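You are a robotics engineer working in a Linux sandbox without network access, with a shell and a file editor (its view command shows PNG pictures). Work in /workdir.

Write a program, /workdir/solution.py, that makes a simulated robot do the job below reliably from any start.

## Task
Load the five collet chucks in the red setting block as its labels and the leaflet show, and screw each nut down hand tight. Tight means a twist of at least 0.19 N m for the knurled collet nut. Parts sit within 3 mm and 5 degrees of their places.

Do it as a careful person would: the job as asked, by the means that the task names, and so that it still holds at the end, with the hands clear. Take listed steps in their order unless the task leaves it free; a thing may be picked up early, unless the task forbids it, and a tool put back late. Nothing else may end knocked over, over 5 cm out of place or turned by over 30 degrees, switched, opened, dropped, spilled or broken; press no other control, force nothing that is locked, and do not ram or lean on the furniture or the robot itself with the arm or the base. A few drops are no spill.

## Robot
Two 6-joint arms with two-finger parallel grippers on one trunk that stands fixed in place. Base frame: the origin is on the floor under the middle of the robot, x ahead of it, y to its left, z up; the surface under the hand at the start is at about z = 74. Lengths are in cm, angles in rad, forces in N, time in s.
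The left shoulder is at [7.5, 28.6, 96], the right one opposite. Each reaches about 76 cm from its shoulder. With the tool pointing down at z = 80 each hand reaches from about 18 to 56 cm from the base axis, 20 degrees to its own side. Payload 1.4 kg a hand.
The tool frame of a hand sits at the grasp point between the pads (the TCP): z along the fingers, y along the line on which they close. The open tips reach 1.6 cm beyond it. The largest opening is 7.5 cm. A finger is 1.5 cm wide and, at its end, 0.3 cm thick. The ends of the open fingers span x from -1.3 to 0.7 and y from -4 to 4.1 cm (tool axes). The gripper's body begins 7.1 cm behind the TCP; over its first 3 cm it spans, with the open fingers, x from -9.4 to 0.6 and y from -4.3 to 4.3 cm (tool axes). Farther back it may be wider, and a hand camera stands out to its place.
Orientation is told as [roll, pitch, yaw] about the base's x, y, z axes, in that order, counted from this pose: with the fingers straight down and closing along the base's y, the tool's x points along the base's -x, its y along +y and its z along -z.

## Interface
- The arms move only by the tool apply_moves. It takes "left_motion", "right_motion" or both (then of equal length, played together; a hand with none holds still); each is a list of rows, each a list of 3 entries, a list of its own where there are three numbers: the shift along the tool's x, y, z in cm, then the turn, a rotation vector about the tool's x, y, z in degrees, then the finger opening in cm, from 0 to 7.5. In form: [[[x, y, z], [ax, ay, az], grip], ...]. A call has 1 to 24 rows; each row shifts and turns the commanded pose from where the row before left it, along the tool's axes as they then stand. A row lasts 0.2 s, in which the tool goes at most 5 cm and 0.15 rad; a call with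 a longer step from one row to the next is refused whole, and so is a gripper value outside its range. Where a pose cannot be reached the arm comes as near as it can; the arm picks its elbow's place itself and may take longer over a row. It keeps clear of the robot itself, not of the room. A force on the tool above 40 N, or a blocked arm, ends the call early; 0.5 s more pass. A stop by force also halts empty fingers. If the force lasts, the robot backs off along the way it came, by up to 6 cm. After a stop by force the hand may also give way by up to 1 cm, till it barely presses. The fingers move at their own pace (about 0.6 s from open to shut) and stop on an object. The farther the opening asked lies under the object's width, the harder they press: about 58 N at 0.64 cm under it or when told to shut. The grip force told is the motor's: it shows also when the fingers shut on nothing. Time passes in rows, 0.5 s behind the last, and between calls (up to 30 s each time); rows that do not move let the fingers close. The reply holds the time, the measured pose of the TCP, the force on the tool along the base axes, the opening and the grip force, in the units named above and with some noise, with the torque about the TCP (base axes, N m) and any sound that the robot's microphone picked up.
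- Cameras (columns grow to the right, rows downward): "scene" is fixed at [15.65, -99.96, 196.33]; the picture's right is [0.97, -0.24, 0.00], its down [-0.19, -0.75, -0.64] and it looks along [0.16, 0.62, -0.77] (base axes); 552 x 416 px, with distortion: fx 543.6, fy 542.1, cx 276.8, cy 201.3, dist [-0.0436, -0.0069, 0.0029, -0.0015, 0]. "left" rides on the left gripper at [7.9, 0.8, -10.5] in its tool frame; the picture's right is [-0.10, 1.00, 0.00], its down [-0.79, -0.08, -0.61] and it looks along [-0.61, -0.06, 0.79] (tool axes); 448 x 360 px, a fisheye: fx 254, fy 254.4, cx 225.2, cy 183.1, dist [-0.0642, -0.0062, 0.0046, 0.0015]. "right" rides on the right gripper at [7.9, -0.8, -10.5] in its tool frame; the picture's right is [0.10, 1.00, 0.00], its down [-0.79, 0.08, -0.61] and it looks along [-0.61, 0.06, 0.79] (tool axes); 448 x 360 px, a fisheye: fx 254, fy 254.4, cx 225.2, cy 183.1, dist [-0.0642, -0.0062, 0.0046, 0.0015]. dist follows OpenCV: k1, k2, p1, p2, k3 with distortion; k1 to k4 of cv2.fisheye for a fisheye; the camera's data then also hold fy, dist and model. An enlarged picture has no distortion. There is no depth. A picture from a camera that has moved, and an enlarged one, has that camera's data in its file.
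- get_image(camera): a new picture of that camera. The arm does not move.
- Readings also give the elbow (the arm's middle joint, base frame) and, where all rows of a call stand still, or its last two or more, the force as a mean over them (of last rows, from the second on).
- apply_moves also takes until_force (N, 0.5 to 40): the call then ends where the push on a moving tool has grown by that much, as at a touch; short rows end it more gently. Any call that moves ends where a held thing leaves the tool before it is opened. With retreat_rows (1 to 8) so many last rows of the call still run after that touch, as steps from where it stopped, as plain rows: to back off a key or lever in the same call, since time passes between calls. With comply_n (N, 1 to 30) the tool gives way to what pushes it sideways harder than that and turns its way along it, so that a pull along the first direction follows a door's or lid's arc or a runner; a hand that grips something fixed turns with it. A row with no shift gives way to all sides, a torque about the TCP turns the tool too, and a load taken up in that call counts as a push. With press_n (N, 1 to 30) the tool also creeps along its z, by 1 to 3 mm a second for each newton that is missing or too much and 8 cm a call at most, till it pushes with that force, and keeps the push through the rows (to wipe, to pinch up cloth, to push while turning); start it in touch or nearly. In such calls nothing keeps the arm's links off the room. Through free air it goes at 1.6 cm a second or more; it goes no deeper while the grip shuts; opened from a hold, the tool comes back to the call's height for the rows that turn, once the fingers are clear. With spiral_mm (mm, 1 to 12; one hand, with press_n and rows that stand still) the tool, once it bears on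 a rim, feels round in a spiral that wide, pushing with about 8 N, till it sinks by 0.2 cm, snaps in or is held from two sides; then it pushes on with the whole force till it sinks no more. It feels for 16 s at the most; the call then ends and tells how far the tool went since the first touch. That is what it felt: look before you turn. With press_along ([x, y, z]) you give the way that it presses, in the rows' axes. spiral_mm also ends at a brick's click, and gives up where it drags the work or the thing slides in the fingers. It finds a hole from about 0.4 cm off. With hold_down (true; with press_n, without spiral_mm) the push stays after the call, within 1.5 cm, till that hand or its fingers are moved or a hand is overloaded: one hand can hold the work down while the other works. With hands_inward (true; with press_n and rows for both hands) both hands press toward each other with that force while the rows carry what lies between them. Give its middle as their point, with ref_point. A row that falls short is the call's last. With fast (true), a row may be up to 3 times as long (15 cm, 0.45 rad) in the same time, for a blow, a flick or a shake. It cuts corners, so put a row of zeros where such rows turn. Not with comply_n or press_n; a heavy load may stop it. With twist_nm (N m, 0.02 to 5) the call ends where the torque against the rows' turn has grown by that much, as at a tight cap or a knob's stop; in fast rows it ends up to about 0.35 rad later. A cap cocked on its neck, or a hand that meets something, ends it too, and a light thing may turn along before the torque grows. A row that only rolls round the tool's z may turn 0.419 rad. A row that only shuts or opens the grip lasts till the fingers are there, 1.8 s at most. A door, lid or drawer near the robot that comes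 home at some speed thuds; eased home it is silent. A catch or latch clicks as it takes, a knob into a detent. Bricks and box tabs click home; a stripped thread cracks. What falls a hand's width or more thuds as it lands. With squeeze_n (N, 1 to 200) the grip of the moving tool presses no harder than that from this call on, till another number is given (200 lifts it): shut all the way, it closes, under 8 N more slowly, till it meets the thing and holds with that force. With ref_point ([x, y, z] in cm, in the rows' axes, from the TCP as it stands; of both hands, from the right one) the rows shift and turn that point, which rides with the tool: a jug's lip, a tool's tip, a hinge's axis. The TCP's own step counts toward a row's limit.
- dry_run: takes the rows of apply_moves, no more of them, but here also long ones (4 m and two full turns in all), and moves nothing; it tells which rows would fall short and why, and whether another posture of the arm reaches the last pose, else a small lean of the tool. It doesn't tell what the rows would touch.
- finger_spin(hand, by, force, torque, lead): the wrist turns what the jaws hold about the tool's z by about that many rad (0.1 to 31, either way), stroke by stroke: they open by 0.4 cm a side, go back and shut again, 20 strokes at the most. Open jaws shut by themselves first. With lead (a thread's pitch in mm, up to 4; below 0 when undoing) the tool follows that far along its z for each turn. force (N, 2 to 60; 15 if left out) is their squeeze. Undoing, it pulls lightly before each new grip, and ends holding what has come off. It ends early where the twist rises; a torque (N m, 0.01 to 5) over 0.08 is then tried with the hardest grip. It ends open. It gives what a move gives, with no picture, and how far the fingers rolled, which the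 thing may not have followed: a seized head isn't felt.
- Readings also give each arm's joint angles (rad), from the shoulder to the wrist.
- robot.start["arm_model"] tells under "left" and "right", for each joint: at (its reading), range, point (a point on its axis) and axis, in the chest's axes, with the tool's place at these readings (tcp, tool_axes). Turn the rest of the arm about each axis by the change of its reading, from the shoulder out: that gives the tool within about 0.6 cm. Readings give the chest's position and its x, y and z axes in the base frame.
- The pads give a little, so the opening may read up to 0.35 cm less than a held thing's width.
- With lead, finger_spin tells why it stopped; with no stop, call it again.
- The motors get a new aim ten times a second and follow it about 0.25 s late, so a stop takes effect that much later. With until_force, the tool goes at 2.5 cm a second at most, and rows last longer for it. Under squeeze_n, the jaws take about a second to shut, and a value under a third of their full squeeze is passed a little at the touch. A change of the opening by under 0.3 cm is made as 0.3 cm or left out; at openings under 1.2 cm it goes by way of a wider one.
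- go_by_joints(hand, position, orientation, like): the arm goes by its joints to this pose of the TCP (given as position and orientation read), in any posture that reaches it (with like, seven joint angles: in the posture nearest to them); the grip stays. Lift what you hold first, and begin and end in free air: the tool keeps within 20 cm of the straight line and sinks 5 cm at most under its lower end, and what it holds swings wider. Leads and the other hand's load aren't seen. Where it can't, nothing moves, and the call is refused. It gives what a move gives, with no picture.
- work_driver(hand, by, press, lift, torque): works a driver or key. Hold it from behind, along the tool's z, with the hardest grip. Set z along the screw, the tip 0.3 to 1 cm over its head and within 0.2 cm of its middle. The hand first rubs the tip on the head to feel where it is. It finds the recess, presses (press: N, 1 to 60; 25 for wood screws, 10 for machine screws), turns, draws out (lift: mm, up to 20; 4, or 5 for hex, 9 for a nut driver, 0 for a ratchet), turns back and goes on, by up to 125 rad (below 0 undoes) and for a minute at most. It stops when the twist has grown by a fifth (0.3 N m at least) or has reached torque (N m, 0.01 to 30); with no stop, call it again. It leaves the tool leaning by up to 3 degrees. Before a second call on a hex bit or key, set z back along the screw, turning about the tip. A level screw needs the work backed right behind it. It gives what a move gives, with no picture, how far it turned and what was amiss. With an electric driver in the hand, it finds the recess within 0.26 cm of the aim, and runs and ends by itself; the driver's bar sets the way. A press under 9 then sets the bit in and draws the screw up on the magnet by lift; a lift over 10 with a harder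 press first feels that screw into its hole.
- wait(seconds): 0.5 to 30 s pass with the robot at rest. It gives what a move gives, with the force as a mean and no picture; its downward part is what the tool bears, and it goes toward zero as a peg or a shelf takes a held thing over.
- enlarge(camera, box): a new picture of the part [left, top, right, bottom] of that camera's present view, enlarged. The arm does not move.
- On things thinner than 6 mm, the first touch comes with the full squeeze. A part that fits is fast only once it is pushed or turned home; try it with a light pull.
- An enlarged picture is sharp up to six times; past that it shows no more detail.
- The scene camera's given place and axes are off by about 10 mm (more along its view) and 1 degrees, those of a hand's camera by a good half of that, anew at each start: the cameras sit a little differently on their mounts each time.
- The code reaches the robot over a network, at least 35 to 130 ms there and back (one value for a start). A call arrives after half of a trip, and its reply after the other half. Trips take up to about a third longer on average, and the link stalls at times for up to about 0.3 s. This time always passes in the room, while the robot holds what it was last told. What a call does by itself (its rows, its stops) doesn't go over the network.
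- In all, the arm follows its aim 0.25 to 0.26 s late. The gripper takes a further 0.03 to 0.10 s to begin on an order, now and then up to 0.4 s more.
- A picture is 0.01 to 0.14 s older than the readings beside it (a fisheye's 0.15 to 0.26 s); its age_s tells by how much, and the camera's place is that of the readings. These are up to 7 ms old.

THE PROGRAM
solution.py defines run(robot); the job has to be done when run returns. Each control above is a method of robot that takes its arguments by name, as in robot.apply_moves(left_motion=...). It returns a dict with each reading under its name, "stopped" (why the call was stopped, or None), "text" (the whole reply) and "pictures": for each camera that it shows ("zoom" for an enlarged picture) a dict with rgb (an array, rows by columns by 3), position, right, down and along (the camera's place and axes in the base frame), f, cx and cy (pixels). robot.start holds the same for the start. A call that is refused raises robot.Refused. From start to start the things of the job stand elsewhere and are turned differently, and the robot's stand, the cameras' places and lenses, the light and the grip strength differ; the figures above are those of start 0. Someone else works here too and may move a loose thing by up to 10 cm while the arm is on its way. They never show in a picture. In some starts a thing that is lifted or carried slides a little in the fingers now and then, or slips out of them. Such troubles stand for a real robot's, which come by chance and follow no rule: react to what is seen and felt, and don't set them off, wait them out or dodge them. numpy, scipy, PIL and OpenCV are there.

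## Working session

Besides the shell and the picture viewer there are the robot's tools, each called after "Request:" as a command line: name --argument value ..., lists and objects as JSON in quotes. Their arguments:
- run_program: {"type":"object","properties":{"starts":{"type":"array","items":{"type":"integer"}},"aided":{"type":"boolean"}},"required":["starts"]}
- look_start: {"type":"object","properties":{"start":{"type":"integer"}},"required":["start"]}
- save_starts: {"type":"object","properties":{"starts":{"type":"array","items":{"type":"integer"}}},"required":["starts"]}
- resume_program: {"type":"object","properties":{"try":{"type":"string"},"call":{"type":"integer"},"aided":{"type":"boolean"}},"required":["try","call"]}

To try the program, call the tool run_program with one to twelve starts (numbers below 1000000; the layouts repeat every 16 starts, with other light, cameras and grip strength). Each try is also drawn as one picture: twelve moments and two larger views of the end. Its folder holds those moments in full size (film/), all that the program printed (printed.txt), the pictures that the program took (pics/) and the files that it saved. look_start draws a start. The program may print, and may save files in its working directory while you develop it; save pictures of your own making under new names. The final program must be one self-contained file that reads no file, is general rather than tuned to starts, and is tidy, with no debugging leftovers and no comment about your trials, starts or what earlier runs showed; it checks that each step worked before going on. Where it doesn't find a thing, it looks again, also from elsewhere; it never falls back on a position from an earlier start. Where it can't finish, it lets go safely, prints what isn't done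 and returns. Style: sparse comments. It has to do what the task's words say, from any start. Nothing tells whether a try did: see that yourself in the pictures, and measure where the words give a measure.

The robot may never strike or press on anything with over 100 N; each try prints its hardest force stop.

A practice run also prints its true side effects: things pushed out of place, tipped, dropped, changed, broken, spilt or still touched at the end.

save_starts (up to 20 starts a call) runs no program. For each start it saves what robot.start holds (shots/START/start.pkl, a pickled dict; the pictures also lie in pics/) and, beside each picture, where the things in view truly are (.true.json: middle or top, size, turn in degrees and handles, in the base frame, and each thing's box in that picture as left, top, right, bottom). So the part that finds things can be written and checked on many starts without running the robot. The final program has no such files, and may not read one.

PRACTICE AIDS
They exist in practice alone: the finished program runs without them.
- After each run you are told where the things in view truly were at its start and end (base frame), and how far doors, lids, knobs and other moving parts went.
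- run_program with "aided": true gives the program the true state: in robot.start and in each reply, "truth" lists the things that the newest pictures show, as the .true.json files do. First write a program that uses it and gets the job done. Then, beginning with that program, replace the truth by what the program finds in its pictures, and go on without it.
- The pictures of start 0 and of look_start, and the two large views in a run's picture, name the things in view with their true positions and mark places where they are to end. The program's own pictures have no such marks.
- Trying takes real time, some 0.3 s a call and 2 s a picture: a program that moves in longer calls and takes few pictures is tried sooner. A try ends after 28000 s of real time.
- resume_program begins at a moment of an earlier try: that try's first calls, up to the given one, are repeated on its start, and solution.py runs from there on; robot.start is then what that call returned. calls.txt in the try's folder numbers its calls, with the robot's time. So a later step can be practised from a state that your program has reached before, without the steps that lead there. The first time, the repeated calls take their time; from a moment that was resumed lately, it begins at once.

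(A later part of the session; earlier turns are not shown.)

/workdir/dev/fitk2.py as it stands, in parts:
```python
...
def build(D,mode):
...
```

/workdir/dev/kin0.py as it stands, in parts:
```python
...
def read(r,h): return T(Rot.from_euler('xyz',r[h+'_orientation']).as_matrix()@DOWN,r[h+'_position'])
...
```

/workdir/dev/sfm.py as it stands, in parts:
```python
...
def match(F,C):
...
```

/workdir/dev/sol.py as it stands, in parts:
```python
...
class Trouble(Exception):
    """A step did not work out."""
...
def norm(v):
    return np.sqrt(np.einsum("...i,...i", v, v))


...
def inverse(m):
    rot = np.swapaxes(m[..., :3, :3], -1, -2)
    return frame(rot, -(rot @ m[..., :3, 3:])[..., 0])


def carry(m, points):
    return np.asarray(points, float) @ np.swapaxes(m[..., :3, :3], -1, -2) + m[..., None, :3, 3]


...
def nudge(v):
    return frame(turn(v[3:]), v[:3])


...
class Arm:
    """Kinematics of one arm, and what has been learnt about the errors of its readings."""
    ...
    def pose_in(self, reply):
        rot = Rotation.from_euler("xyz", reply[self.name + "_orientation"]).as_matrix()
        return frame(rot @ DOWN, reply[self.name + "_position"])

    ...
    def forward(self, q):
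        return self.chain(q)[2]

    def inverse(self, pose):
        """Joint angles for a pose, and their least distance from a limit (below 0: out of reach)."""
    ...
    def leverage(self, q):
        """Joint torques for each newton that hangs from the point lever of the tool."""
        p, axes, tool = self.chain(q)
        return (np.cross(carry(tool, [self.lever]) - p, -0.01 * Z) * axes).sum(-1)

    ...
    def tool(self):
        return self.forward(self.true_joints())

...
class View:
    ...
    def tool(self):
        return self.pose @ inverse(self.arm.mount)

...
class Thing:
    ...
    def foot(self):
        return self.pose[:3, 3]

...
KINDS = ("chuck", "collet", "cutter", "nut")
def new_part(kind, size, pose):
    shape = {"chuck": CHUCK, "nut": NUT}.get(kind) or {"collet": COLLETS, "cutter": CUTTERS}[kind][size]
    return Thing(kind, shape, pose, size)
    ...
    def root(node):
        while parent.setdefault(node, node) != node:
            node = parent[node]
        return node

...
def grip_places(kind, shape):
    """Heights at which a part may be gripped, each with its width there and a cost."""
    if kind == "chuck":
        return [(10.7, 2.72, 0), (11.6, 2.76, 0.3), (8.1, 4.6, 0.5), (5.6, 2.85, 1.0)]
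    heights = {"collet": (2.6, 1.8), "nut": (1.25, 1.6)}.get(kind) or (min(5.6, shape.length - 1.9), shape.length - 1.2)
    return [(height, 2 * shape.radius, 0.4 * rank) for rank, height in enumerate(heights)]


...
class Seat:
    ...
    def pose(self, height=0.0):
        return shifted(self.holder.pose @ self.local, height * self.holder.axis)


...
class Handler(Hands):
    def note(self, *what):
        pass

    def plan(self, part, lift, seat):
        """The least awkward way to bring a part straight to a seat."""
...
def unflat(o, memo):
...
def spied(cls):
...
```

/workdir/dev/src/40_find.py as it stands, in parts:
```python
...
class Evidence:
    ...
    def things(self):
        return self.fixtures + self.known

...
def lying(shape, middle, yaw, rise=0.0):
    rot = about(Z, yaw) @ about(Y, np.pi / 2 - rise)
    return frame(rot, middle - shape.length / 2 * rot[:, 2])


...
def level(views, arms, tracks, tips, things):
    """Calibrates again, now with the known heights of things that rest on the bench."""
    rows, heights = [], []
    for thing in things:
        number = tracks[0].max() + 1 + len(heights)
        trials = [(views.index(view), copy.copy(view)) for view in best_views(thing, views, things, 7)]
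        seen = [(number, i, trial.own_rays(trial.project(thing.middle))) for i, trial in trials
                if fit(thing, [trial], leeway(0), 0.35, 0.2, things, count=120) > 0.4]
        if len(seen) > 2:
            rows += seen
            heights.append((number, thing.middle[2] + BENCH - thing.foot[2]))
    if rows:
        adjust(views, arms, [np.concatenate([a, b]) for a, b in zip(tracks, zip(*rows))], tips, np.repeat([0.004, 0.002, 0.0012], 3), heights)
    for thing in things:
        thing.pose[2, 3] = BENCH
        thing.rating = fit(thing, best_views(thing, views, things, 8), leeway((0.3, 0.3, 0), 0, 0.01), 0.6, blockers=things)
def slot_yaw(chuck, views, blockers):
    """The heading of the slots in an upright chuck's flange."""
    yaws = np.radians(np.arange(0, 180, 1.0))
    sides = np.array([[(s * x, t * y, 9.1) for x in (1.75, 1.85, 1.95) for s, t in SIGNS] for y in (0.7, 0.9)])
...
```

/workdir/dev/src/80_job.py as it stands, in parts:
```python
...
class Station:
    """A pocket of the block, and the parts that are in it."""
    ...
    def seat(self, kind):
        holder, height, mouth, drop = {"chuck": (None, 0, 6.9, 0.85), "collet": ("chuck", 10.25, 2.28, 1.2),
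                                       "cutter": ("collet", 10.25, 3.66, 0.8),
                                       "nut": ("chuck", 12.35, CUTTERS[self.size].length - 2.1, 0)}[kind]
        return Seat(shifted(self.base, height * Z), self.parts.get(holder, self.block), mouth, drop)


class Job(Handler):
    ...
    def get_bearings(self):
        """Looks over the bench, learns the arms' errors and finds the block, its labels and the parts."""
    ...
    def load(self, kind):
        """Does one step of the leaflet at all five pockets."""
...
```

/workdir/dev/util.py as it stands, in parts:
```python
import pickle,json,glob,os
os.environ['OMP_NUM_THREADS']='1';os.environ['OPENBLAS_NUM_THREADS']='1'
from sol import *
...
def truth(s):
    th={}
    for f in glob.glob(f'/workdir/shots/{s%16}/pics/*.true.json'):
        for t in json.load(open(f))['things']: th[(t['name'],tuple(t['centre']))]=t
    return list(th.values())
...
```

```bash
cd /workdir/dev; cat src/70_handle.py src/80_job.py; cat mock.py
```

```text
# ---------------------------------------------------------------- picking up, putting in and turning

HOVER = 0.45
WITHIN = {"chuck": 0.3, "collet": 0.13, "cutter": 0.08, "nut": 0.11}
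CHUCK_WEIGHT, CHUCK_CENTRE = 4.6, 7.7


def ring(centre, radius, heights):
    return np.vstack([centre + radius * about(Z, np.arange(6) * np.pi / 3)[..., 0] + height * Z for height in heights])


def lined_up(arm, goal):
    """The tool's pose that puts the held part's foot and axis where the goal has them."""
    lean = turn_between(arm.load.axis, goal[:3, 2])
    tool = swung(arm.tool, lean, arm.load.foot) if norm(turn_vector(lean)) > 0.015 else arm.tool
    return shifted(tool, goal[:3, 3] - arm.load.foot)


def best_fit(part, poses, views, free, reach, **options):
    """Fits a part from each of these poses and keeps the best."""
    trials, options["blockers"] = [part.at(pose) for pose in poses], [t for t in options["blockers"] if t is not part]
    for trial in trials:
        trial.rating = fit(trial, views, free, reach, **options)
    best = max(trials, key=lambda trial: trial.rating)
    part.pose = best.pose
    return best.rating


class Handler(Hands):
    def __init__(self, robot):
        super().__init__(robot)
        self.bench, self.hints, self.whim = None, [], 0.0

    def planner(self):
        return Planner(self.arms, self.resting(), self.bench, self.whim)

    def lose(self, part):
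        """Forgets where a part is, but keeps the place to look at first."""
        self.hints.append(np.r_[part.middle[:2], BENCH + 2])
        self.things.remove(part)

    def near(self, move, later=()):
        """Brings the open hand near to its grip and takes a picture of the part."""
        tool, move.arm.grip = move.part.pose @ move.grip, move.width + SPARE
        self.go(move.arm, backed(tool, BACK), [tool, *later])
        return self.look_at(move.arm, move.part.corners, 1.5)

    def close_in(self, arm, tool):
        self.settle(arm, backed(tool, 1.5), 0.25, 0.3, 2)
        self.settle(arm, tool, 0.14, tries=2)

    def let_go(self, arm, width):
        """Takes the strain off the arm, opens the hand and backs away."""
        self.slide(arm, arm.tool, weight=0.0, fresh=True)
        self.set_grip(arm, width)
        arm.load = None
        self.slide(arm, backed(arm.tool, BACK), 0.3)

    def pick(self, move):
        arm, part = move.arm, move.part
        lift, before = lift_for(part, self.resting(part)), part.pose
        view = self.near(move, [shifted(part.pose @ move.grip, lift * Z)])
        if len(Probes(part, view, part.middle, self.resting(), 220).uv) > 30:
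            met = fit(part, [view], freedom(part, 0.25, 0.03), 0.7, blockers=self.resting())
            self.note("pregrasp", [view], [part], met, part.foot - before[:3, 3])
            if met < 0.4 or norm(part.foot - before[:3, 3]) > 1.2:
                self.lose(part)
                raise Trouble(f"the {part.kind} is not where it was")
        self.close_in(arm, part.pose @ move.grip)
        self.set_grip(arm, 0, squeeze_n=200)
        self.note("closed", [], [], arm.width, move.width, gap(part.pose @ move.grip, arm.tool))
        if not -0.5 < arm.width - move.width < 0.25:
            self.let_go(arm, move.width + SPARE)
            self.lose(part)
            raise Trouble(f"the {part.kind} is not between the fingers")
        hold = inverse(arm.tool) @ part.pose
        centre = carry(hold, [move.grip[2, 3] * Z])[0]
        hold = swung(hold, turn_between(hold[:3, 2], unit(hold[:3, 2] * [1, 0, 1])), centre)
        arm.load, arm.hold, part.origin = part, shifted(hold, -centre[1] * Y), part.foot.copy()
        if part.kind == "chuck":
            arm.lever = carry(arm.hold, [CHUCK_CENTRE * Z])[0]
            self.slide(arm, shifted(arm.tool, 0.2 * Z), weight=CHUCK_WEIGHT)
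        self.slide(arm, shifted(arm.tool, lift * Z), 0.3)

    def check_hold(self, arm, views, reach):
        """Fits the held part to pictures, as it may have slid or swung in the fingers."""
        part, axes = arm.load, arm.tool[:3, :3]
        options = dict(free=leeway((0.25, 0.1, 0.25), (0.012, 0.05), 0.012, axes), blockers=self.things, centre=arm.tool[:3, 3])
        start = part.pose
        met = best_fit(part, [start], views, reach=reach, **options)
        if met < 0.45:
            poses = [shifted(swung(start, about(axes[:, 1], swing), arm.tool[:3, 3]), -slid * Z)
                     for swing in (0, -0.15, 0.15, -0.35, 0.35) for slid in (0, 0.8)]
            met = best_fit(part, poses, views, reach=0.7, **options)
        self.note("hold", views, [part], met, part.foot - start[:3, 3], np.degrees(gap(start, part.pose)[3:]))
        part.pose = part.pose if met > 0.3 else start
        arm.hold = inverse(arm.tool) @ part.pose

    def bring(self, arm, seat):
        """Carries the held part to above a seat; the other hand's camera comes to watch."""
        part, lift = arm.load, seat.mouth - seat.drop + HIGH_HOVER
        table = inverse(arm.hold)[None], np.array([arm.width])
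        costs = grip_costs(arm, seat.pose(seat.drop), table, lift, self.resting() + [TRUNK], True)[0]
        if costs.min() >= NEVER:
            costs = grip_costs(arm, seat.pose(seat.drop + 0.4), table, lift - 1.4, self.resting() + [TRUNK], True)[0]
        if costs.min() >= NEVER:
            raise Trouble(f"the {part.kind} cannot be put there in this grip")
        low = seat.pose(seat.drop) @ SPINS[costs.argmin()] @ inverse(arm.hold)
        later = [low, backed(low, BACK)]
        self.go(arm, shifted(low, lift * Z), later)
        if seat.holder:
            spots = ring(seat.pose(seat.mouth)[:3, 3], part.shape.radius * (part.kind != "chuck") + 0.3, (0.2, 1.4))
            keep_off = [thing for tool in later for thing in arm_things(arm, arm.inverse(tool)[0])]
            self.watch(self.other(arm), spots, [arm.camera()[:3, 3]], keep_off, steep=0.45)

    def steer(self, arm, goal, within, tries, speed=0.15):
        """Brings the held part to a pose by the readings, pushing only lightly; gives how far it stays above."""
        for _ in range(tries):
            self.slide(arm, lined_up(arm, goal), speed)
            off = arm.load.foot - goal[:3, 3]
            if norm(off[:2]) < within and abs(off[2]) < 0.2:
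                break
        self.note("steer", [], [], _, off, np.degrees(turn_vector(turn_between(arm.load.axis, goal[:3, 2]))))
        return off[2]

    def aim(self, arm, guide, goal):
        """Lines the held part up above the thing that it is to meet, as both cameras see them."""
        part, within = arm.load, WITHIN[arm.load.kind]
        for attempt in range(5):
            spots = [part.foot, part.point(0, 0, min(part.shape.length, 8)), goal[:3, 3] - 2.5 * Z]
            views = [self.look_at(eye, spots, part.shape.radius + 0.8) for eye in self.arms]
            known = fit(guide, views, leeway(0), 0.45, 0.25, self.things)
            self.note("guide", views, [guide], known)
            self.check_hold(arm, views, 0.3 if attempt else 0.7)
            off = part.foot - goal[:3, 3]
            if norm(off[:2]) < within * (1 + 0.1 * attempt) and abs(off[2]) < 0.3 and part.axis @ goal[:3, 2] > 0.9995:
                return
            self.steer(arm, goal, 0.8 * within, 3)

    def enter(self, arm, seat, guide):
        for _ in range(4):
            self.aim(arm, guide, seat.pose(seat.mouth + HOVER))
            if self.steer(arm, seat.pose(seat.mouth - 0.6), 1.0, 2) < 0.35:
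                return
            self.slide(arm, lined_up(arm, seat.pose(seat.mouth + 1.5)), fresh=True)
        raise Trouble(f"the {arm.load.kind} does not go in")

    def put(self, arm, seat, guide=None):
        """Puts the held part into its seat or down on the bench, and lets go."""
        part = arm.load
        self.bring(arm, seat)
        if seat.holder:
            self.enter(arm, seat, guide or seat.holder)
        else:
            self.check_hold(arm, [self.look_at(arm, part.corners)], 0.7)
            self.steer(arm, seat.pose(0.6), 0.5, 2, 0.25)
        if guide:
            self.steer(arm, seat.pose(0.8), 0.2, 1, 0.25)
            self.aim(arm, seat.holder, seat.pose(0.6))
        elif part.foot[2] > seat.pose(seat.drop + 1.5)[2, 3]:
            self.steer(arm, seat.pose(seat.drop + 0.7), 0.2, 1, 0.25)
        self.steer(arm, seat.pose(seat.drop - 0.1), 1.0, 2)
        self.let_go(arm, arm.width + SPARE + 0.1)
        part.pose = seat.pose()

    def locate(self, part, seat, heights):
        """Looks at a part on its holder with both cameras; gives its height above the seat, or None if it is not there."""
        for again in range(3):
            views = [self.look_at(arm, part.at(seat.pose()).corners, 1.5) for arm in self.arms]
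            known = fit(seat.holder, views, leeway(0), 0.45, 0.25, self.things)
            met = best_fit(part, [seat.pose(h) for h in heights], views, leeway((0.08, 0.08, 0.15), 0.012), 0.4, blockers=self.things)
            height = part.foot[2] - seat.place[2, 3]
            self.note("locate", views, [part, seat.holder], known, met, part.foot - seat.place[:3, 3], part.axis)
            part.pose = seat.pose(height)
            if met > 0.42:
                return height, views
            if again < 2:
                arm = self.arms[again]
                self.watch(arm, ring(part.middle, part.shape.radius + 0.3, (0.5, 1.5)), [view.eye for view in views], steep=0.5)
        return None, views

    def surround(self, part, angle, holder):
        """Brings an open hand round a seated part so that it can turn it; gives the arm, the axis' foot and a stroke's angle."""
        move, stroke = self.planner().turn(part, angle)
        if move.cost >= NEVER:
            raise Trouble(f"no hand can turn the {part.kind}")
        tool = part.pose @ move.grip
        view = self.near(move, [swung(tool, about(Z, t * stroke), part.foot) for t in (0.25, 0.5, 0.75, 1)])
        eye = view.eye.copy()
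        known = fit(holder, [view], leeway(0), 0.45, 0.25, self.things)
        error = (view.eye - eye) * (known > 0.4)
        self.note("surround", [view], [holder, part], move.arm, move.cost, np.degrees(stroke), known, error)
        self.close_in(move.arm, shifted(tool, -error))
        return move.arm, part.foot - error, stroke

    def twist(self, arm, foot, angle, speed, press, most, squeeze):
        """One stroke about an upright axis; gives how far it went and whether the torque stopped it."""
        self.set_grip(arm, 0, squeeze_n=squeeze)
        start = arm.tool
        way = [shifted(swung(start, about(Z, t * angle), foot), -press(t) * Z) for t in np.linspace(0, 1, 15)[1:]]
        stopped = self.drive({arm: arm.inverse(np.array(way))[0]}, speed, twist_nm=most)
        turned = turn_vector(arm.tool[:3, :3] @ start[:3, :3].T)[2]
        self.note("twist", [], [], arm.width, np.degrees(angle), np.degrees(turned), arm.tool[2, 3] - start[2, 3], *self.feel(arm), stopped)
        if stopped and "torque" not in stopped:
            raise Trouble(stopped)
        return turned, bool(stopped)


# ---------------------------------------------------------------- the job

CLUTTER = Thing("clutter", Shape(boxes=[span((15, 90), 80, (BENCH, BENCH + 4))]), frame())
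PITCH, NUT_TRAVEL = 0.15, 0.64


class Station:
    """A pocket of the block, and the parts that are in it."""

    def __init__(self, block, pocket, size):
        self.block, self.size, self.parts, self.done = block, size, {}, set()
        self.base = block.pose @ frame(pos=np.r_[pocket, 0.75])

    def needs(self, kind):
        return kind, self.size * (kind in ("collet", "cutter"))

    def seat(self, kind):
        holder, height, mouth, drop = {"chuck": (None, 0, 6.9, 0.85), "collet": ("chuck", 10.25, 2.28, 1.2),
                                       "cutter": ("collet", 10.25, 3.66, 0.8),
                                       "nut": ("chuck", 12.35, CUTTERS[self.size].length - 2.1, 0)}[kind]
        return Seat(shifted(self.base, height * Z), self.parts.get(holder, self.block), mouth, drop)


class Job(Handler):
    def __init__(self, robot):
        super().__init__(robot)
        self.stations = []

    def loose(self, kind):
        return [t for t in self.resting() if t.kind == kind and all(t is not s.parts.get(kind) for s in self.stations)]

    def missing(self):
        wanted = Counter(station.needs(kind) for station in self.stations for kind in KINDS)
        return list((wanted - Counter((thing.kind, thing.size) for thing in self.things)).elements())

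    def get_bearings(self):
        """Looks over the bench, learns the arms' errors and finds the block, its labels and the parts."""
        left, right = self.arms
        self.drive({right: [own_side(right, PARK)]})
        views = []
        for poses in zip(SURVEY, SURVEY[::-1]):
            for arm in self.arms:
                arm.assume_free()
            self.drive({arm: [own_side(arm, q)] for arm, q in zip(self.arms, poses)})
            views += [Body.look(self, arm) for arm in self.arms]
        self.make_out(views)

    def make_out(self, views):
        tracks, tips, cloud = calibrate(views, self.arms)
        self.things = find_fixtures(Evidence(views), cloud)
        level(views, self.arms, tracks, tips, [thing for thing in self.things if thing.kind in FIXTURES])
        evidence, block = Evidence(views), self.things[0]
        self.bench = bench_outline(evidence)
        self.stations = [Station(block, pocket, size) for pocket, size in zip(POCKETS, read_labels(evidence, block))]
        self.find_all(views)

    def find_all(self, views):
        """Finds the missing parts in pictures of the whole bench, and looks closer where these leave doubt."""
        evidence = Evidence(views, self.resting(), self.bench)
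        sure, doubtful = find_parts(evidence, self.missing())
        self.things += sure
        self.note("found", [], [], sure, "doubtful", doubtful, "missing", self.missing())
        spots = [thing.middle for thing in doubtful[:2]] + leftovers(evidence) if self.missing() else []
        seen = []
        for spot in spots:
            if self.missing() and len(seen) < 8 and all(norm(spot - other) > 7 for other in seen):
                seen.append(spot)
                self.inspect(spot)

    def inspect(self, spot):
        """Looks for missing parts round a spot, from three sides."""
        views, arms = [], sorted(self.arms, key=lambda arm: -arm.side * spot[1])
        for arm in [arms[0], arms[0], arms[abs(spot[1]) < 20], arms[0]]:
            arm.grip = 7.5
            if len(views) < 3 and self.watch(arm, ring(spot, 3, [1.5]), [view.eye for view in views], [CLUTTER], steep=1.1, far=25):
                views.append(self.look(arm))
        sure, doubtful = find_parts(Evidence(views, self.resting(), self.bench, spot[:2], 18), self.missing())
        self.things += sure
        self.note("inspect", views, sure + doubtful, spot, sure, [t.rating for t in sure], doubtful, [t.rating for t in doubtful])

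    def search(self, kind):
        """Looks where parts were last seen, and then over the whole bench again."""
        if self.hints:
            while self.hints and self.missing():
                self.inspect(self.hints.pop())
            self.hints = []
            if all(other != kind for other, _ in self.missing()):
                return
        views = []
        for arm in self.arms:
            arm.grip = 7.5
            self.park(self.other(arm))
            for q in own_side(arm, SURVEY):
                if clearance(*arm_balls(arm, q, hand_balls(7.5)), self.in_the_way(arm), 3.0) > 2.0 and self.travel(arm, q):
                    views.append(self.look(arm))
        for old in [thing for thing in self.things[1:] if thing.kind in FIXTURES]:
            others = [thing for thing in self.things if thing.kind in PAINT and thing is not old]
            if fit(old, best_views(old, views, self.things, 8), leeway((0.3, 0.3, 0), 0, 0.01), 0.6, blockers=self.things) < 0.6 * old.rating:
                old.pose = (find_fixture(old.kind, Evidence(views), others) or old).pose
        self.find_all(views)

    def transfer(self, move, station=None):
        part, seat = move.part, move.seat
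        self.note("MOVE", [], [], part, move.arm, move.cost, "to", station and station.size, seat.place[:3, 3], move.grip[2, 3], np.degrees(np.arccos(-move.grip[2, 2])))
        self.pick(move)
        self.put(move.arm, seat, station.parts["cutter"] if station and part.kind == "nut" else None)
        if station:
            station.parts[part.kind] = part
        elif fit(part, [self.look_at(move.arm, part.corners, 2.0)], freedom(part, 0.4, 0.1), 1.0, blockers=self.things) < 0.5:
            self.lose(part)

    def fetch(self, part, stations):
        """Brings a part from an awkward place to a better one, if there is a way."""
        planner, seats = self.planner(), [s.seat(part.kind) for s in stations if s.needs(part.kind)[1] == part.size]
        move = planner.relay(part, seats) or planner.relay(part, seats, True)
        if move:
            self.transfer(move)
        return bool(move)

    def fetch_early(self, stage):
        """Brings forward the parts that will be out of reach once the block has been filled up to their turn."""
        things = [thing for thing in self.things if thing.kind in PAINT]
        for kind in KINDS:
            planner = Planner(self.arms, things, self.bench)
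            for part in self.loose(kind) if KINDS.index(kind) > KINDS.index(stage) and kind != "cutter" else ():
                if planner.least_take(part) > AWKWARD:
                    self.fetch(part, self.stations)
            things = things + [new_part(*s.needs(kind), s.seat(kind).pose()) for s in self.stations]

    def place_next(self, kind, stations):
        """Puts the handiest part of this kind in, or moves it to a better place first."""
        planner, parts = self.planner(), self.loose(kind)
        if not parts or self.hints:
            return self.search(kind)
        moves = {(part, station): planner.move(part, station.seat(kind))
                 for part in parts for station in stations if station.needs(kind)[1] == part.size}
        table = [[min(moves[part, station].cost, 12) if (part, station) in moves else NEVER for station in stations] for part in parts]
        pairs = sorted(((parts[i], stations[j]) for i, j in zip(*linear_sum_assignment(table))), key=lambda pair: moves[pair].cost)
        options = [(moves[pairs[0]], pairs[0][1])]
        for tight, (part, station) in itertools.product((False, True), pairs):
            if min(move.cost for move, _ in options) > (3 * AWKWARD if tight or len(options) > 1 else AWKWARD + 2 * self.whim):
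                relay = planner.relay(part, [s.seat(kind) for s in stations if (part, s) in moves][:3], tight)
                options += [(relay, None)] * bool(relay) + [(planner.move(part, station.seat(kind), tight), station)]
        move, station = min(options, key=lambda option: option[0].cost)
        if move.cost >= NEVER:
            raise Trouble(f"no hand can take the {kind}")
        return self.transfer(move, station)

    def gone(self, station, part):
        del station.parts[part.kind]
        self.lose(part)
        return Trouble(f"the {part.kind} is not in its seat")

    def engage(self, station):
        """Turns a chuck until its slots drop over the keys."""
        chuck, seat = station.parts["chuck"], station.seat("chuck")
        for attempt in range(6):
            arm = min(self.arms, key=lambda a: norm(a.tool[:3, 3] - chuck.middle))
            height, views = self.locate(chuck, seat, (0, 0.85))
            if height is None:
                raise self.gone(station, chuck)
            if height < 0.35:
                chuck.pose = seat.pose()
                return
            chuck.pose = seat.pose(0.85)
            if max(unit(view.eye - chuck.middle)[2] for view in views) < 0.85 and self.watch(arm, ring(chuck.foot, 2.1, [9.3]), steep=1.4, far=18):
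                views = [self.look_at(arm, chuck.corners)]
                fit(chuck, views, leeway(0), 0.45, 0.25, self.things)
            off = wrap(heading(seat.place[:3, 0]) - slot_yaw(chuck, views, self.things), np.pi)
            self.note("slot", views, [], np.degrees(off))
            arm, foot, stroke = self.surround(chuck, off + np.copysign(0.22 + 0.12 * attempt, off), chuck)
            width = arm.grip
            self.twist(arm, foot, stroke, 0.35, lambda t: min(8 * t, 1) * 0.6, 0.25, 15)
            self.let_go(arm, width)
        raise Trouble("the chuck does not drop over the keys")

    def tighten(self, station):
        """Screws a nut down until the torque stops two strokes in a row."""
        nut, seat = station.parts["nut"], station.seat("nut")
        height, _ = self.locate(nut, seat, (0, -0.3, -NUT_TRAVEL, 0.3))
        if height is None:
            raise self.gone(station, nut)
        nut.pose = seat.pose(max(min(height, 0) - 0.1, -NUT_TRAVEL))
        arm, foot, stroke = self.surround(nut, -2.5, seat.holder)
        start, width, stops, total = arm.tool, arm.grip, 0, 0.0
        due = 2 * np.pi * (height + NUT_TRAVEL) / PITCH
        while stops < 2 and total < due + 10:
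            turned, stopped = self.twist(arm, foot, stroke, 0.4 if stops else 0.7, lambda t: 0.1 * t * abs(stroke), 0.35, 12 if total < due + 4 else 20)
            stops, total = (stops + 1 if turned > -0.7 else 1) * stopped, total - turned
            self.set_grip(arm, width)
            if stops < 2:
                start = shifted(start, max(PITCH * turned / (2 * np.pi), seat.place[2, 3] - NUT_TRAVEL - nut.foot[2]) * Z)
                nut.pose = seat.pose(max(nut.foot[2] - seat.place[2, 3] + PITCH * turned / (2 * np.pi), -NUT_TRAVEL))
                way = [swung(start, about(Z, t * turned), foot) for t in np.linspace(1, 0, 12)[1:]]
                self.drive({arm: arm.inverse(np.array(way))[0]}, fresh=True)
        self.let_go(arm, width)
        height, _ = self.locate(nut, seat, (0, -0.3, -NUT_TRAVEL))
        self.note("tightened", [], [], stops, total / 2 / np.pi, height)
        if stops < 2 or height is None or height > 0.2 - NUT_TRAVEL:
            raise Trouble("the nut is not down tight")

    def finish(self, kind, station):
        """Brings a part that has been put in home, and checks it."""
        part, seat = station.parts[kind], station.seat(kind)
        if kind == "chuck":
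            self.engage(station)
        elif kind == "nut":
            self.tighten(station)
        else:
            height, _ = self.locate(part, seat, (0, seat.drop, 2))
            if height is None:
                raise self.gone(station, part)
            if height > 0.27:
                del station.parts[kind]
                raise Trouble(f"the {kind} is not home")
            part.pose = seat.pose()
        station.done.add(kind)

    def set_aside(self, arm):
        """Puts the held part back into the stand, or down on the bench."""
        part, planner = arm.load, self.planner()
        seats = planner.rests(part, 12)
        for stand in (thing for thing in self.things if thing.kind == "stand" and part.kind == "cutter"):
            places = [frame(pos=stand.point(x, y, 0.4)) for x, y in STAND_HOLES]
            seats += [Seat(place, stand, 2.2, 0.5) for place in places if norm(place[:3, 3] - part.origin) < 1]
        table = inverse(arm.hold)[None], np.array([arm.width])
        self.put(arm, min(seats, key=lambda s: grip_costs(arm, s.pose(s.drop), table, HIGH_HOVER, planner.things, True).min() - 5 * bool(s.holder)))

    def recover(self):
        """Frees both hands after a step has failed."""
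        self.wait()
        for arm in self.arms:
            arm.assume_free()
            if arm.load and abs(arm.load.distance(arm.tool[:3, 3] + arm.width / 2 * arm.tool[:3, 1])) < 2 and arm.width > 0.35:
                self.slide(arm, shifted(arm.tool, lift_for(arm.load, self.resting()) * Z), 0.3)
                self.set_aside(arm)
            elif arm.grip == 0:
                if arm.load:
                    self.lose(arm.load)
                arm.load = None
                self.let_go(arm, max(arm.width, 1.0) + SPARE)

    def load(self, kind):
        """Does one step of the leaflet at all five pockets."""
        failures, early = 0, True
        for _ in range(60):
            stations = [station for station in self.stations if kind not in station.done]
            if not stations:
                return
            try:
                if any(arm.load or arm.grip == 0 for arm in self.arms):
                    self.recover()
                begun = [station for station in stations if kind in station.parts]
                if begun:
                    self.finish(kind, begun[0])
                    failures = self.whim = 0
                elif early:
                    self.fetch_early(kind)
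                    early = False
                else:
                    self.place_next(kind, stations)
            except (Trouble, self.robot.Refused) as trouble:
                self.note("TROUBLE", [], [], trouble)
                failures += 1
                self.whim, early = 0.5 * (failures - 1), early and failures < 3
                if failures > 8:
                    raise Trouble(trouble) from None
            self.save()
        raise Trouble(f"the {kind}s cannot all be found")


"""Kinematic stand-in: no physics, no pictures. usage: mock.py STATEFILE  (runs /workdir/solution.py from that state)"""
import sys,os,pickle,types,importlib.util,numpy as np
os.environ['OMP_NUM_THREADS']='1'
def loadsol(path='/workdir/solution.py'):
    spec=importlib.util.spec_from_file_location('solution',path);m=importlib.util.module_from_spec(spec);sys.modules['solution']=m;spec.loader.exec_module(m);return m
class Refused(Exception):pass
class Mock:
    Refused=Refused
    def __init__(s,m,state):
        s.m=m;st=m.unflat(pickle.load(open(state,'rb'))[1],{});s.pose={a.name:a.read.copy() for a in st['arms']};s.w={a.name:a.width for a in st['arms']};s.t=0;s.job=None
        s.mount={a.name:a.given_mount for a in st['arms']};s.start=s.reply();s.rows=0
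    def reply(s):
        r=dict(clock=s.t,stopped=None,text='clock')
        for h,p in s.pose.items():
            r[h+'_position']=p[:3,3].tolist();r[h+'_orientation']=s.m.Rotation.from_matrix(p[:3,:3]@s.m.DOWN).as_euler('xyz').tolist();r[h+'_width']=s.w[h]
            r[h+'_ft_force']=[0,0,0];r[h+'_torque']=[0,0,0];r[h+'_grasp_force']=0
        return r
    def wait(s,seconds):s.t+=seconds;return s.reply()
    def apply_moves(s,**k):
        for h in s.pose:
            rows=k.get(h+'_motion')
            if rows is None:continue
            if not 1<=len(rows)<=24:raise Refused('rows')
            for d,a,g in rows:
                roll=np.hypot(*a[:2])<1e-6
                if np.linalg.norm(d)>5 or np.linalg.norm(a)>np.degrees(.419 if roll else .15) or not 0<=g<=7.5:raise Refused(f'row {d} {a} {g}')
                s.pose[h]=s.pose[h]@s.m.nudge(np.r_[d,np.radians(a)])
            if g>0:s.w[h]=g
            else:
                arm=[a for a in s.job.arms if a.name==h][0];p=arm.tool[:3,3]
                t=min((t for t in s.job.things if len(t.shape.outline)),key=lambda t:s.m.norm(s.m.carry(t.pose,np.outer(np.linspace(.2,.95,12)*t.shape.length,s.m.Z))-p).min()+(.4 if t.kind=='cutter' else 0)-.8*(t.kind=='nut'))
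                hh=(p-t.foot)@t.axis;s.w[h]=min(s.m.grip_places(t.kind,t.shape),key=lambda g:abs(g[0]-hh))[1]-.1
            n=len(rows)
        s.t+=.2*n+.6;return s.reply()
    def enlarge(s,camera,box):
        c=s.pose[camera]@s.mount[camera];s.t+=.15;r=s.reply()
        r['pictures']={'zoom':dict(rgb=np.full((448,448,3),128,np.uint8),f=250,cx=224,cy=224,position=c[:3,3],right=c[:3,0],down=c[:3,1],along=c[:3,2])};return r
def setup(state):
    m=loadsol();r=Mock(m,state);m.fit=lambda *a,**k:.8;return m,r
```

```bash
cd /workdir; ls runs; cat dev/x_common.py dev/t_plan.py dev/t_find.py dev/m.py dev/par.sh; sed -n 1,200p dev/util.py | grep -n "^def "
```

```text
002_start0
003_start0
004_start0
004_start1
004_start2
004_start3
005_start0
005_start1
005_start11
005_start13
005_start2
005_start3
005_start4
005_start5
005_start6
005_start7
005_start8
005_start9
006_start0
006_start1
007_start0
007_start11
007_start13
007_start9
008_start0
008_start13
008_start9
009_start0
010_start13
011_start9
012_start0
013_start13
014_start9
015_start16
015_start17
015_start18
015_start19
015_start20
015_start21
015_start22
015_start23
015_start24
015_start25
015_start26
015_start27
017_start28
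017_start29
017_start30
017_start31
018_start19
018_start21
def first_look(job):
    L, R = job.arms; views = []
    job.drive({R: [own_side(R, PARK)]})
    for ql, qr in zip(SURVEY, SURVEY[::-1]):
        job.drive({L: [ql], R: [qr * MIRROR]})
        views += [job.look(a) for a in job.arms]
    tracks, tips, cloud = calibrate(views, job.arms)
    F = find_fixtures(views, cloud); level(views, job.arms, tracks, tips, F[:4])
    for f in F[:4]:
        f.pose[2, 3] = BENCH
        fit(f, best_views(f, views, F, 8), leeway((.3, .3, 0), 0, .01), .6, blockers=F)
    ev = Evidence(views, F); known = []
    for kind, size, n in [('chuck', 0, 5), ('nut', 0, 5)] + [('collet', z, 1) for z in SIZES]:
        known += [t for t in find_parts(kind, size, n, ev, known)[:n] if t.rating > .44 and 13 < t.middle[0] < 74 and (size != 12 or t.upright)]
    known += [Thing('cutter', CUTTERS[z], frame(pos=F[2].point(x, y, .4)), z) for z, (x, y) in zip((10, 6, 12, 9, 8), STAND_HOLES)]
    job.things, job.views = F + known, views
    job.note("found", [], [], job.things)
    job.save("survey")


def shot(job, arm, thing, tag, z=True, spin=0):
    views = [job.look_at(a, thing.corners, 1.0) for a in job.arms]
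    met = fit(thing, views, leeway((.15, .15, .5), .02, spin), 0.9, blockers=job.things)
    job.note(tag, views, [thing], met, "foot", thing.foot, "axis", thing.axis, "yaw", np.degrees(heading(thing.pose[:3, 0])))


def lower(job, arm, total, step):
    done = 0; top = arm.tool.copy()
    while done < total - 1e-6:
        by = min(step(total - done), total - done); done += by
        z0 = arm.tool[2, 3]
        st = job.slide(arm, shifted(arm.tool, -by * Z), 0.1)
        job.note("lower", [], [], by, "went", z0 - arm.tool[2, 3], "sum", arm.tool[:3, 3] - top[:3, 3], "foot", arm.load.foot, *job.feel(arm), st)
        if st or top[2, 3] - arm.tool[2, 3] < done - 0.6: break


from util import *
import sys,time
from scipy.optimize import linear_sum_assignment
def world(s):
    arms=unflat(pickle.load(open(f'/tmp/cal{s}.pkl','rb')),{})[0]
    for a in arms: a.weight,a.lever,a.aim=0.,np.zeros(3),a.joints
    W=unflat(pickle.load(open(f'/tmp/world{s}.pkl','rb')),{})
    T=truth(s);off=np.r_[W[2].foot[:2]-[u for u in T if 'purple' in u['name']][0]['centre'][:2],0]
    for u in T:
        if u['name']=='collet chuck' and min(norm(t.middle-off-u['centre']) for t in W)>2:
            print('add',u);W.append(new_part('chuck',0,lying(CHUCK,u['centre']+off,np.radians(u['turn'] if 'turn' in u else 0),np.radians(90-u['tilt']))))
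    return arms,W
SEAT={'chuck':(.75,7.1,.85,3),'collet':(11,2.3,1.2,3),'cutter':(11,3.66,1.0,3),'nut':(13.1,8,0,3)}
if __name__=='__main__':
  for s in map(int,sys.argv[1:]):
    arms,W=world(s);B=W[0];W.append(TRUNK);txt=f'{s} B{B.foot[:2].round(0)}';t0=time.time();n=0
    for kind in KINDS:
        todo=[t for t in W if t.kind==kind];free=list(range(5));h,mouth,drop,lift=SEAT[kind];txt+='\n  '+kind
        while todo:
            def seat(t,k): return t.at(frame(pos=B.point(*POCKETS[k],h+drop)))
            take={t:[grip_costs(a,t,7 if kind=='chuck' and t.upright else lift,[u for u in W if u is not t]).min(1)+grips(t)[2] for a in arms] for t in todo}
            part={k:todo[0] if not todo[0].size else [t for t in todo+[todo[0]] if t.size==SIZES[k] or t is todo[0]][-1] for k in free}
            if todo[0].size: part={SIZES.index(t.size):t for t in todo}
            give={k:[grip_costs(a,seat(t,k),(mouth if kind!='nut' else CUTTERS[SIZES[k]].length-2.1)-drop+1.7,W).min(1) for a in arms] for k,t in part.items()};n+=2*len(take)+2*len(give)
            C=np.array([[min((a+b).min() for a,b in zip(take[t],give[k])) if t.size in(0,SIZES[k]) else 999 for k in give] for t in todo]).clip(0,999)
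            i,j=linear_sum_assignment(np.where(C>900,999,C.clip(0,20)));m=C[i,j].argmin();t,k=todo[i[m]],list(give)[j[m]]
            if C[i[m],j[m]]>5: txt+=' [%s %s %s c%.0f take %.1f %.1f give %.1f %.1f]'%(t.size or '',t.middle[:2].round(0),'U' if t.upright else '%d'%np.degrees(heading(t.axis)),C[i[m],j[m]],*[a.min() for a in take[t]+give[k]])
            else: txt+=' %.1f'%C[i[m],j[m]]
            todo.remove(t);free.remove(k);t.pose=frame(pos=B.point(*POCKETS[k],h))
    print(txt,' ms%.0f'%(1e3*(time.time()-t0)/n),flush=True)
from util import *
import sys,time
ALL=[(k,z if k in('collet','cutter') else 0) for k in KINDS for z in SIZES]
for s in map(int,sys.argv[1:]):
    arms,S,c,F,_,_=unflat(pickle.load(open(f'/tmp/cal{s}.pkl','rb')),{})
    t1=time.time();ev=Evidence(S);bench=bench_outline(ev);lab=read_labels(ev,F[0]);T=truth(s);off=np.r_[F[2].foot[:2]-[u for u in T if 'purple' in u['name']][0]['centre'][:2],0]
    ev=Evidence(S,F,bench);sure,doubt=find_parts(ev,ALL);txt=f'{s} '+('' if lab==SIZES else str(lab))
    for kind in KINDS:
        txt+=' '+kind[:2]+':'
        for t in sorted([t for t in sure if t.kind==kind],key=lambda t:t.size)+[t for t in doubt if t.kind==kind]:
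            nm=COLOURS[t.size] if kind=='collet' else {6:'gold',8:'silver',9:'grey',10:'black',12:'purple',0:''}[t.size]
            d=min([norm(t.middle-off-u['centre']) for u in T if (kind=='cutter' or kind in u['name'].split()[-1]) and nm in u['name']]+[99])
            txt+=('?' if t in doubt else '')+'%d%s%s '%(100*t.rating,'' if d<1 or kind=='nut' else 'X','' if t.upright or kind=='chuck' else 'L' if t.axis[2]>-.5 else 'D')
    left=leftovers(ev) if len(sure)<20 else []
    print(txt,len(sure),'t%.0f'%(time.time()-t1),[p[:2].round().astype(int).tolist() for p in left],flush=True)
    pickle.dump(flat(F+sure,{}),open(f'/tmp/world{s}.pkl','wb'));np.save(f'/tmp/bench{s}.npy',bench)
    f=f'/tmp/mos{s}.npy'
    if not os.path.exists(f): np.save(f,rectify(S,np.array([0,0,75.5]),-Y,X,(-66,66),(10,80),5.6,100))
    im=np.load(f);px=lambda p:(int((66-p[1])*5.6),int((80-p[0])*5.6))
    for t in sure+F+doubt:
        P=t.edges(t.middle+[0,0,300],.3)[0] if t.kind!='leaflet' else t.corners
        for p in P: cv2.circle(im,px(p),0,(0,255,0) if t in F else (255,0,255) if t in sure else (255,255,0))
    for i,p in enumerate(left): cv2.putText(im,str(i),px(p),0,.6,(255,0,0),2)
    for p in ev.grid[abs(beyond(bench,ev.grid))<.1]: cv2.circle(im,px(p),0,(0,0,255))
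    cv2.putText(im,str(s),(5,40),0,1,(255,0,0),2);np.save(f'/tmp/top{s}.npy',im)
import sys,glob,cv2,numpy as np
d=sys.argv[1];cols=int(sys.argv[2]);ims=[]
for k in sys.argv[3:]:
    for f in sorted(glob.glob(f'/workdir/runs/{d}/n{int(k):03d}_*.jpg')):
        im=cv2.imread(f)
        for j in range(im.shape[1]//448):
            x=im[:,448*j:448*j+448].copy();cv2.putText(x,f.split('/')[-1][:-4],(4,16),0,.55,(0,255,255),2);ims.append(x)
ims+=[ims[0]*0]*(-len(ims)%cols)
m=np.vstack([np.hstack(ims[i:i+cols]) for i in range(0,len(ims),cols)])
sc=min(1,1500/m.shape[1]);cv2.imwrite('/tmp/a.png',cv2.resize(m,None,fx=sc,fy=sc,interpolation=cv2.INTER_AREA))
#!/bin/bash
# par.sh script.py : runs on layouts 16..31 in two processes
timeout 550 python3 $1 16 17 18 19 20 21 22 23 > /tmp/p1.txt 2>&1 &
timeout 550 python3 $1 24 25 26 27 28 29 30 31 > /tmp/p2.txt 2>&1; wait; cat /tmp/p1.txt /tmp/p2.txt
6:def load(run):
12:def truth(s):
17:def moves(run):
23:def mont(ims,cols,out='/tmp/a.png',scale=1):
34:def geo(s):
42:def level0(s,S,arms):
55:def mosaic(S,o,ex,ey,xr,yr,res,k=5):
62:def rectify(v,o,ex,ey,xr,yr,res=80,grid=0.5,gain=1,k=5):
78:def draw(v,things,blockers=(),sc=2,gain=1.5,crop=None):
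86:def onz(v,uv,z):
88:def along(ax,pos,x=Z):
```

```bash
cd /workdir/dev; ls /tmp/*.pkl | head -40 | tr '\n' ' '; mkdir -p /workdir/keep; cp /tmp/world*.pkl /tmp/bench*.npy /workdir/keep/; du -sh /workdir/keep /workdir/runs; df -h /workdir | tail -1
python3 - <<'E'
import re,glob
p='/workdir/dev/src/40_find.py';s=open(p).read();s=s.replace("blockers=things)\ndef slot_yaw","blockers=things)\n\n\ndef slot_yaw");open(p,'w').write(s)
for f in sorted(glob.glob('/workdir/dev/src/*.py')):
    s=open(f).read().strip('\n')+'\n\n\n';open(f,'w').write(s)
E
cat >> src/80_job.py <<'E'
E
python3 - <<'E'
p='/workdir/dev/src/80_job.py';s=open(p).read().rstrip('\n')
s+='''

    def wind_up(self):
        """Puts down what is still held, and takes the hands away from the work."""
        for step in (self.recover, self.recover, *(functools.partial(self.park, arm) for arm in self.arms)):
            try:
                step()
            except (Trouble, self.robot.Refused) as trouble:
                print("While clearing the hands:", trouble)

    def work(self):
        try:
            if not self.stations:
                self.get_bearings()
            for kind in KINDS:
                self.load(kind)
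        except (Trouble, self.robot.Refused) as trouble:
            print("Stopped:", trouble)
        self.wind_up()
        undone = [f"{kind} for {station.size} mm" for kind in KINDS for station in self.stations if kind not in station.done]
        print("Not done: " + (", ".join(undone) or "the whole job") if undone or not self.stations else "All five chucks are loaded and tight.")


def run(robot):
    Job(robot).work()
'''
open(p,'w').write(s)
E
cat > x_run.py <<'E'
def run(robot):
    job = spied(Job)(robot, RESUME(robot) if "RESUME" in globals() else None)
    try:
        job.work()
    except Exception:
        traceback.print_exc(file=job.log); job.log.flush(); print(traceback.format_exc()[-600:])
    job.note("END")
E
cat > build.py <<'E'
"""build.py [extras]: dev build (notes kept).  build.py final: the tidy file."""
import glob,sys,re
def text(extra=()):
    return ''.join(open(f).read().strip('\n')+'\n\n\n' for f in sorted(glob.glob('/workdir/dev/src/*.py'))+list(extra))
def final():
    s=text().replace('    def note(self, *what):\n        pass\n\n','')
    return ''.join(l for l in s.splitlines(True) if not re.match(r'\s*self\.(note|save)\(',l))
if __name__=='__main__':
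    open('/workdir/dev/sol.py','w').write(text(['/workdir/dev/harness.py']))
    s=final() if sys.argv[1:]==['final'] else text(['/workdir/dev/'+f for f in ['harness.py','x_run.py']+sys.argv[1:]])
    compile(s,'solution','exec');open('/workdir/solution.py','w').write(s.rstrip()+'\n')
E
cat > mock.py <<'E'
"""Kinematic stand-in: no physics, no pictures. usage: mock.py S...  (runs /workdir/solution.py on stored worlds)"""
import sys,os,pickle,types,importlib.util,time
os.environ['OMP_NUM_THREADS']=os.environ['OPENBLAS_NUM_THREADS']='1'
import numpy as np
def loadsol(path='/workdir/solution.py'):
    spec=importlib.util.spec_from_file_location('solution',path);m=importlib.util.module_from_spec(spec);sys.modules['solution']=m;spec.loader.exec_module(m);return m
class Refused(Exception):pass
class Mock:
    Refused=Refused
    def __init__(s,m):
        s.m=m;s.start=pickle.load(open('/workdir/shots/0/start.pkl','rb'));arms=[m.Arm(h,s.start) for h in('left','right')]
        s.pose={a.name:a.read.copy() for a in arms};s.w={a.name:a.width for a in arms};s.t=0;s.job=None
        s.mount={a.name:a.given_mount for a in arms};s.twisted=0;s.pics=0;s.tight=set()
    def reply(s,stopped=None):
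        r=dict(clock=s.t,stopped=stopped,text='clock')
        for h,p in s.pose.items():
            a=[a for a in s.job.arms if a.name==h][0]
            if a.weight:
                q=a.inverse(a.root@s.m.inverse(a.given_root)@p)[0];p=a.given_root@s.m.inverse(a.root)@a.forward(q+s.m.YIELD*a.weight*a.leverage(q))
            r[h+'_position']=p[:3,3].tolist();r[h+'_orientation']=s.m.Rotation.from_matrix(p[:3,:3]@s.m.DOWN).as_euler('xyz').tolist();r[h+'_width']=s.w[h]
            r[h+'_ft_force']=[0,0,0];r[h+'_torque']=[0,0,0];r[h+'_grasp_force']=0
        s.last=r;return r
    def wait(s,seconds):s.t+=seconds;return s.reply()
    def apply_moves(s,**k):
        stopped=None
        for h in s.pose:
            rows=k.get(h+'_motion')
            if rows is None:continue
            if not 1<=len(rows)<=24:raise Refused('rows')
            for d,a,g in rows:
                roll=np.hypot(*a[:2])<1e-6
                if np.linalg.norm(d)>5 or np.linalg.norm(a)>np.degrees(.419 if roll else .15) or not 0<=g<=7.5:raise Refused(f'row {d} {a} {g}')
                if k.get('twist_nm')==.35:
                    s.twisted+=np.radians(np.linalg.norm(a))
                    if s.twisted>25:stopped='the torque grew';break
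                s.pose[h]=s.pose[h]@s.m.nudge(np.r_[d,np.radians(a)])
            if g>0:s.w[h]=g
            elif len(rows)==1 and 'squeeze_n' in k:
                arm=[a for a in s.job.arms if a.name==h][0];p=arm.tool[:3,3];s.t+=1
                t=min((t for t in s.job.things if len(t.shape.outline)),key=lambda t:s.m.norm(s.m.carry(t.pose,np.outer(np.linspace(.2,.95,12)*t.shape.length,s.m.Z))-p).min()+(.4 if t.kind=='cutter' else 0)-.8*(t.kind=='nut'))
                s.w[h]=min([g[1] for g in s.m.grip_places(t.kind,t.shape)],key=lambda w:abs(w+s.m.SPARE-s.w[h]))-.1
            n=len(rows)
        s.t+=.2*n+.6;return s.reply(stopped)
    def enlarge(s,camera,box):
        s.t+=.15;r=s.reply();a=[a for a in s.job.arms if a.name==camera][0];c=a.pose_in(r)@s.mount[camera];s.pics+=1
        r['pictures']={'zoom':dict(rgb=np.full((448,448,3),128,np.uint8),f=250,cx=224,cy=224,position=c[:3,3],right=c[:3,0],down=c[:3,1],along=c[:3,2])};return r
def play(s):
    m=loadsol();r=Mock(m);m.fit=lambda *a,**k:.8
    os.makedirs(f'/tmp/m/{s}',exist_ok=True);os.chdir(f'/tmp/m/{s}');os.system('rm -f *')
    class J(m.spied(m.Job)):
        def note(self,tag,views=(),things=(),*w): super().note(tag,(),(),*w)
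        def save(self,tag=''):pass
        def locate(self,part,seat,heights):
            h,v=super().locate(part,seat,heights)
            if part.kind=='nut' and r.twisted>25:r.twisted=0;h=-m.NUT_TRAVEL;part.pose=seat.pose(h)
            if part.kind=='chuck' and part not in r.tight:r.tight.add(part);h=.85
            return h,v
        def search(self,kind): raise m.Trouble('search')
    j=r.job=J(r);j.things=m.unflat(pickle.load(open(f'/workdir/keep/world{s}.pkl','rb')),{});j.bench=np.load(f'/workdir/keep/bench{s}.npy')
    j.stations=[m.Station(j.things[0],p,z) for p,z in zip(m.POCKETS,m.SIZES)]
    from util import truth
    T=truth(s);off=np.r_[j.things[2].foot[:2]-[u for u in T if 'purple' in u['name']][0]['centre'][:2],0]
    for u in T:
        if u['name']=='collet chuck' and min(m.norm(t.middle-off-u['centre']) for t in j.things)>2:
            j.things.append(m.new_part('chuck',0,m.lying(m.CHUCK,u['centre']+off,np.radians(u.get('turn',0)),np.radians(90-u['tilt']))))
    t0=time.process_time();j.work();L=open('log.txt').read()
    print(s,'sim %.0f calls %d pics %d cpu %.0f moves %d trouble %d'%(r.t,j.robot.n,r.pics,time.process_time()-t0,L.count('MOVE'),L.count('TROUBLE')),set(l.split('TROUBLE')[1] for l in L.splitlines() if 'TROUBLE' in l),flush=True)
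if __name__=='__main__':
    for s in sys.argv[1:]:play(int(s))
E
python3 build.py && timeout 500 python3 mock.py 16
```

```text
/tmp/cal0.pkl /tmp/cal11.pkl /tmp/cal13.pkl /tmp/cal16.pkl /tmp/cal17.pkl /tmp/cal18.pkl /tmp/cal19.pkl /tmp/cal20.pkl /tmp/cal21.pkl /tmp/cal22.pkl /tmp/cal23.pkl /tmp/cal24.pkl /tmp/cal25.pkl /tmp/cal26.pkl /tmp/cal27.pkl /tmp/cal28.pkl /tmp/cal29.pkl /tmp/cal30.pkl /tmp/cal31.pkl /tmp/cal4.pkl /tmp/cal6.pkl /tmp/cal7.pkl /tmp/cal8.pkl /tmp/cal9.pkl /tmp/fr.pkl /tmp/geo0.pkl /tmp/geo1.pkl /tmp/s0.pkl /tmp/world0.pkl /tmp/world11.pkl /tmp/world13.pkl /tmp/world16.pkl /tmp/world17.pkl /tmp/world18.pkl /tmp/world19.pkl /tmp/world20.pkl /tmp/world21.pkl /tmp/world22.pkl /tmp/world23.pkl /tmp/world24.pkl 220K	/workdir/keep
2.0G	/workdir/runs
/dev/vda        252G  3.9G   78G   5% /
All five chucks are loaded and tight.
16 sim 1609 calls 860 pics 185 cpu 24 moves 21 trouble 0 set()
```

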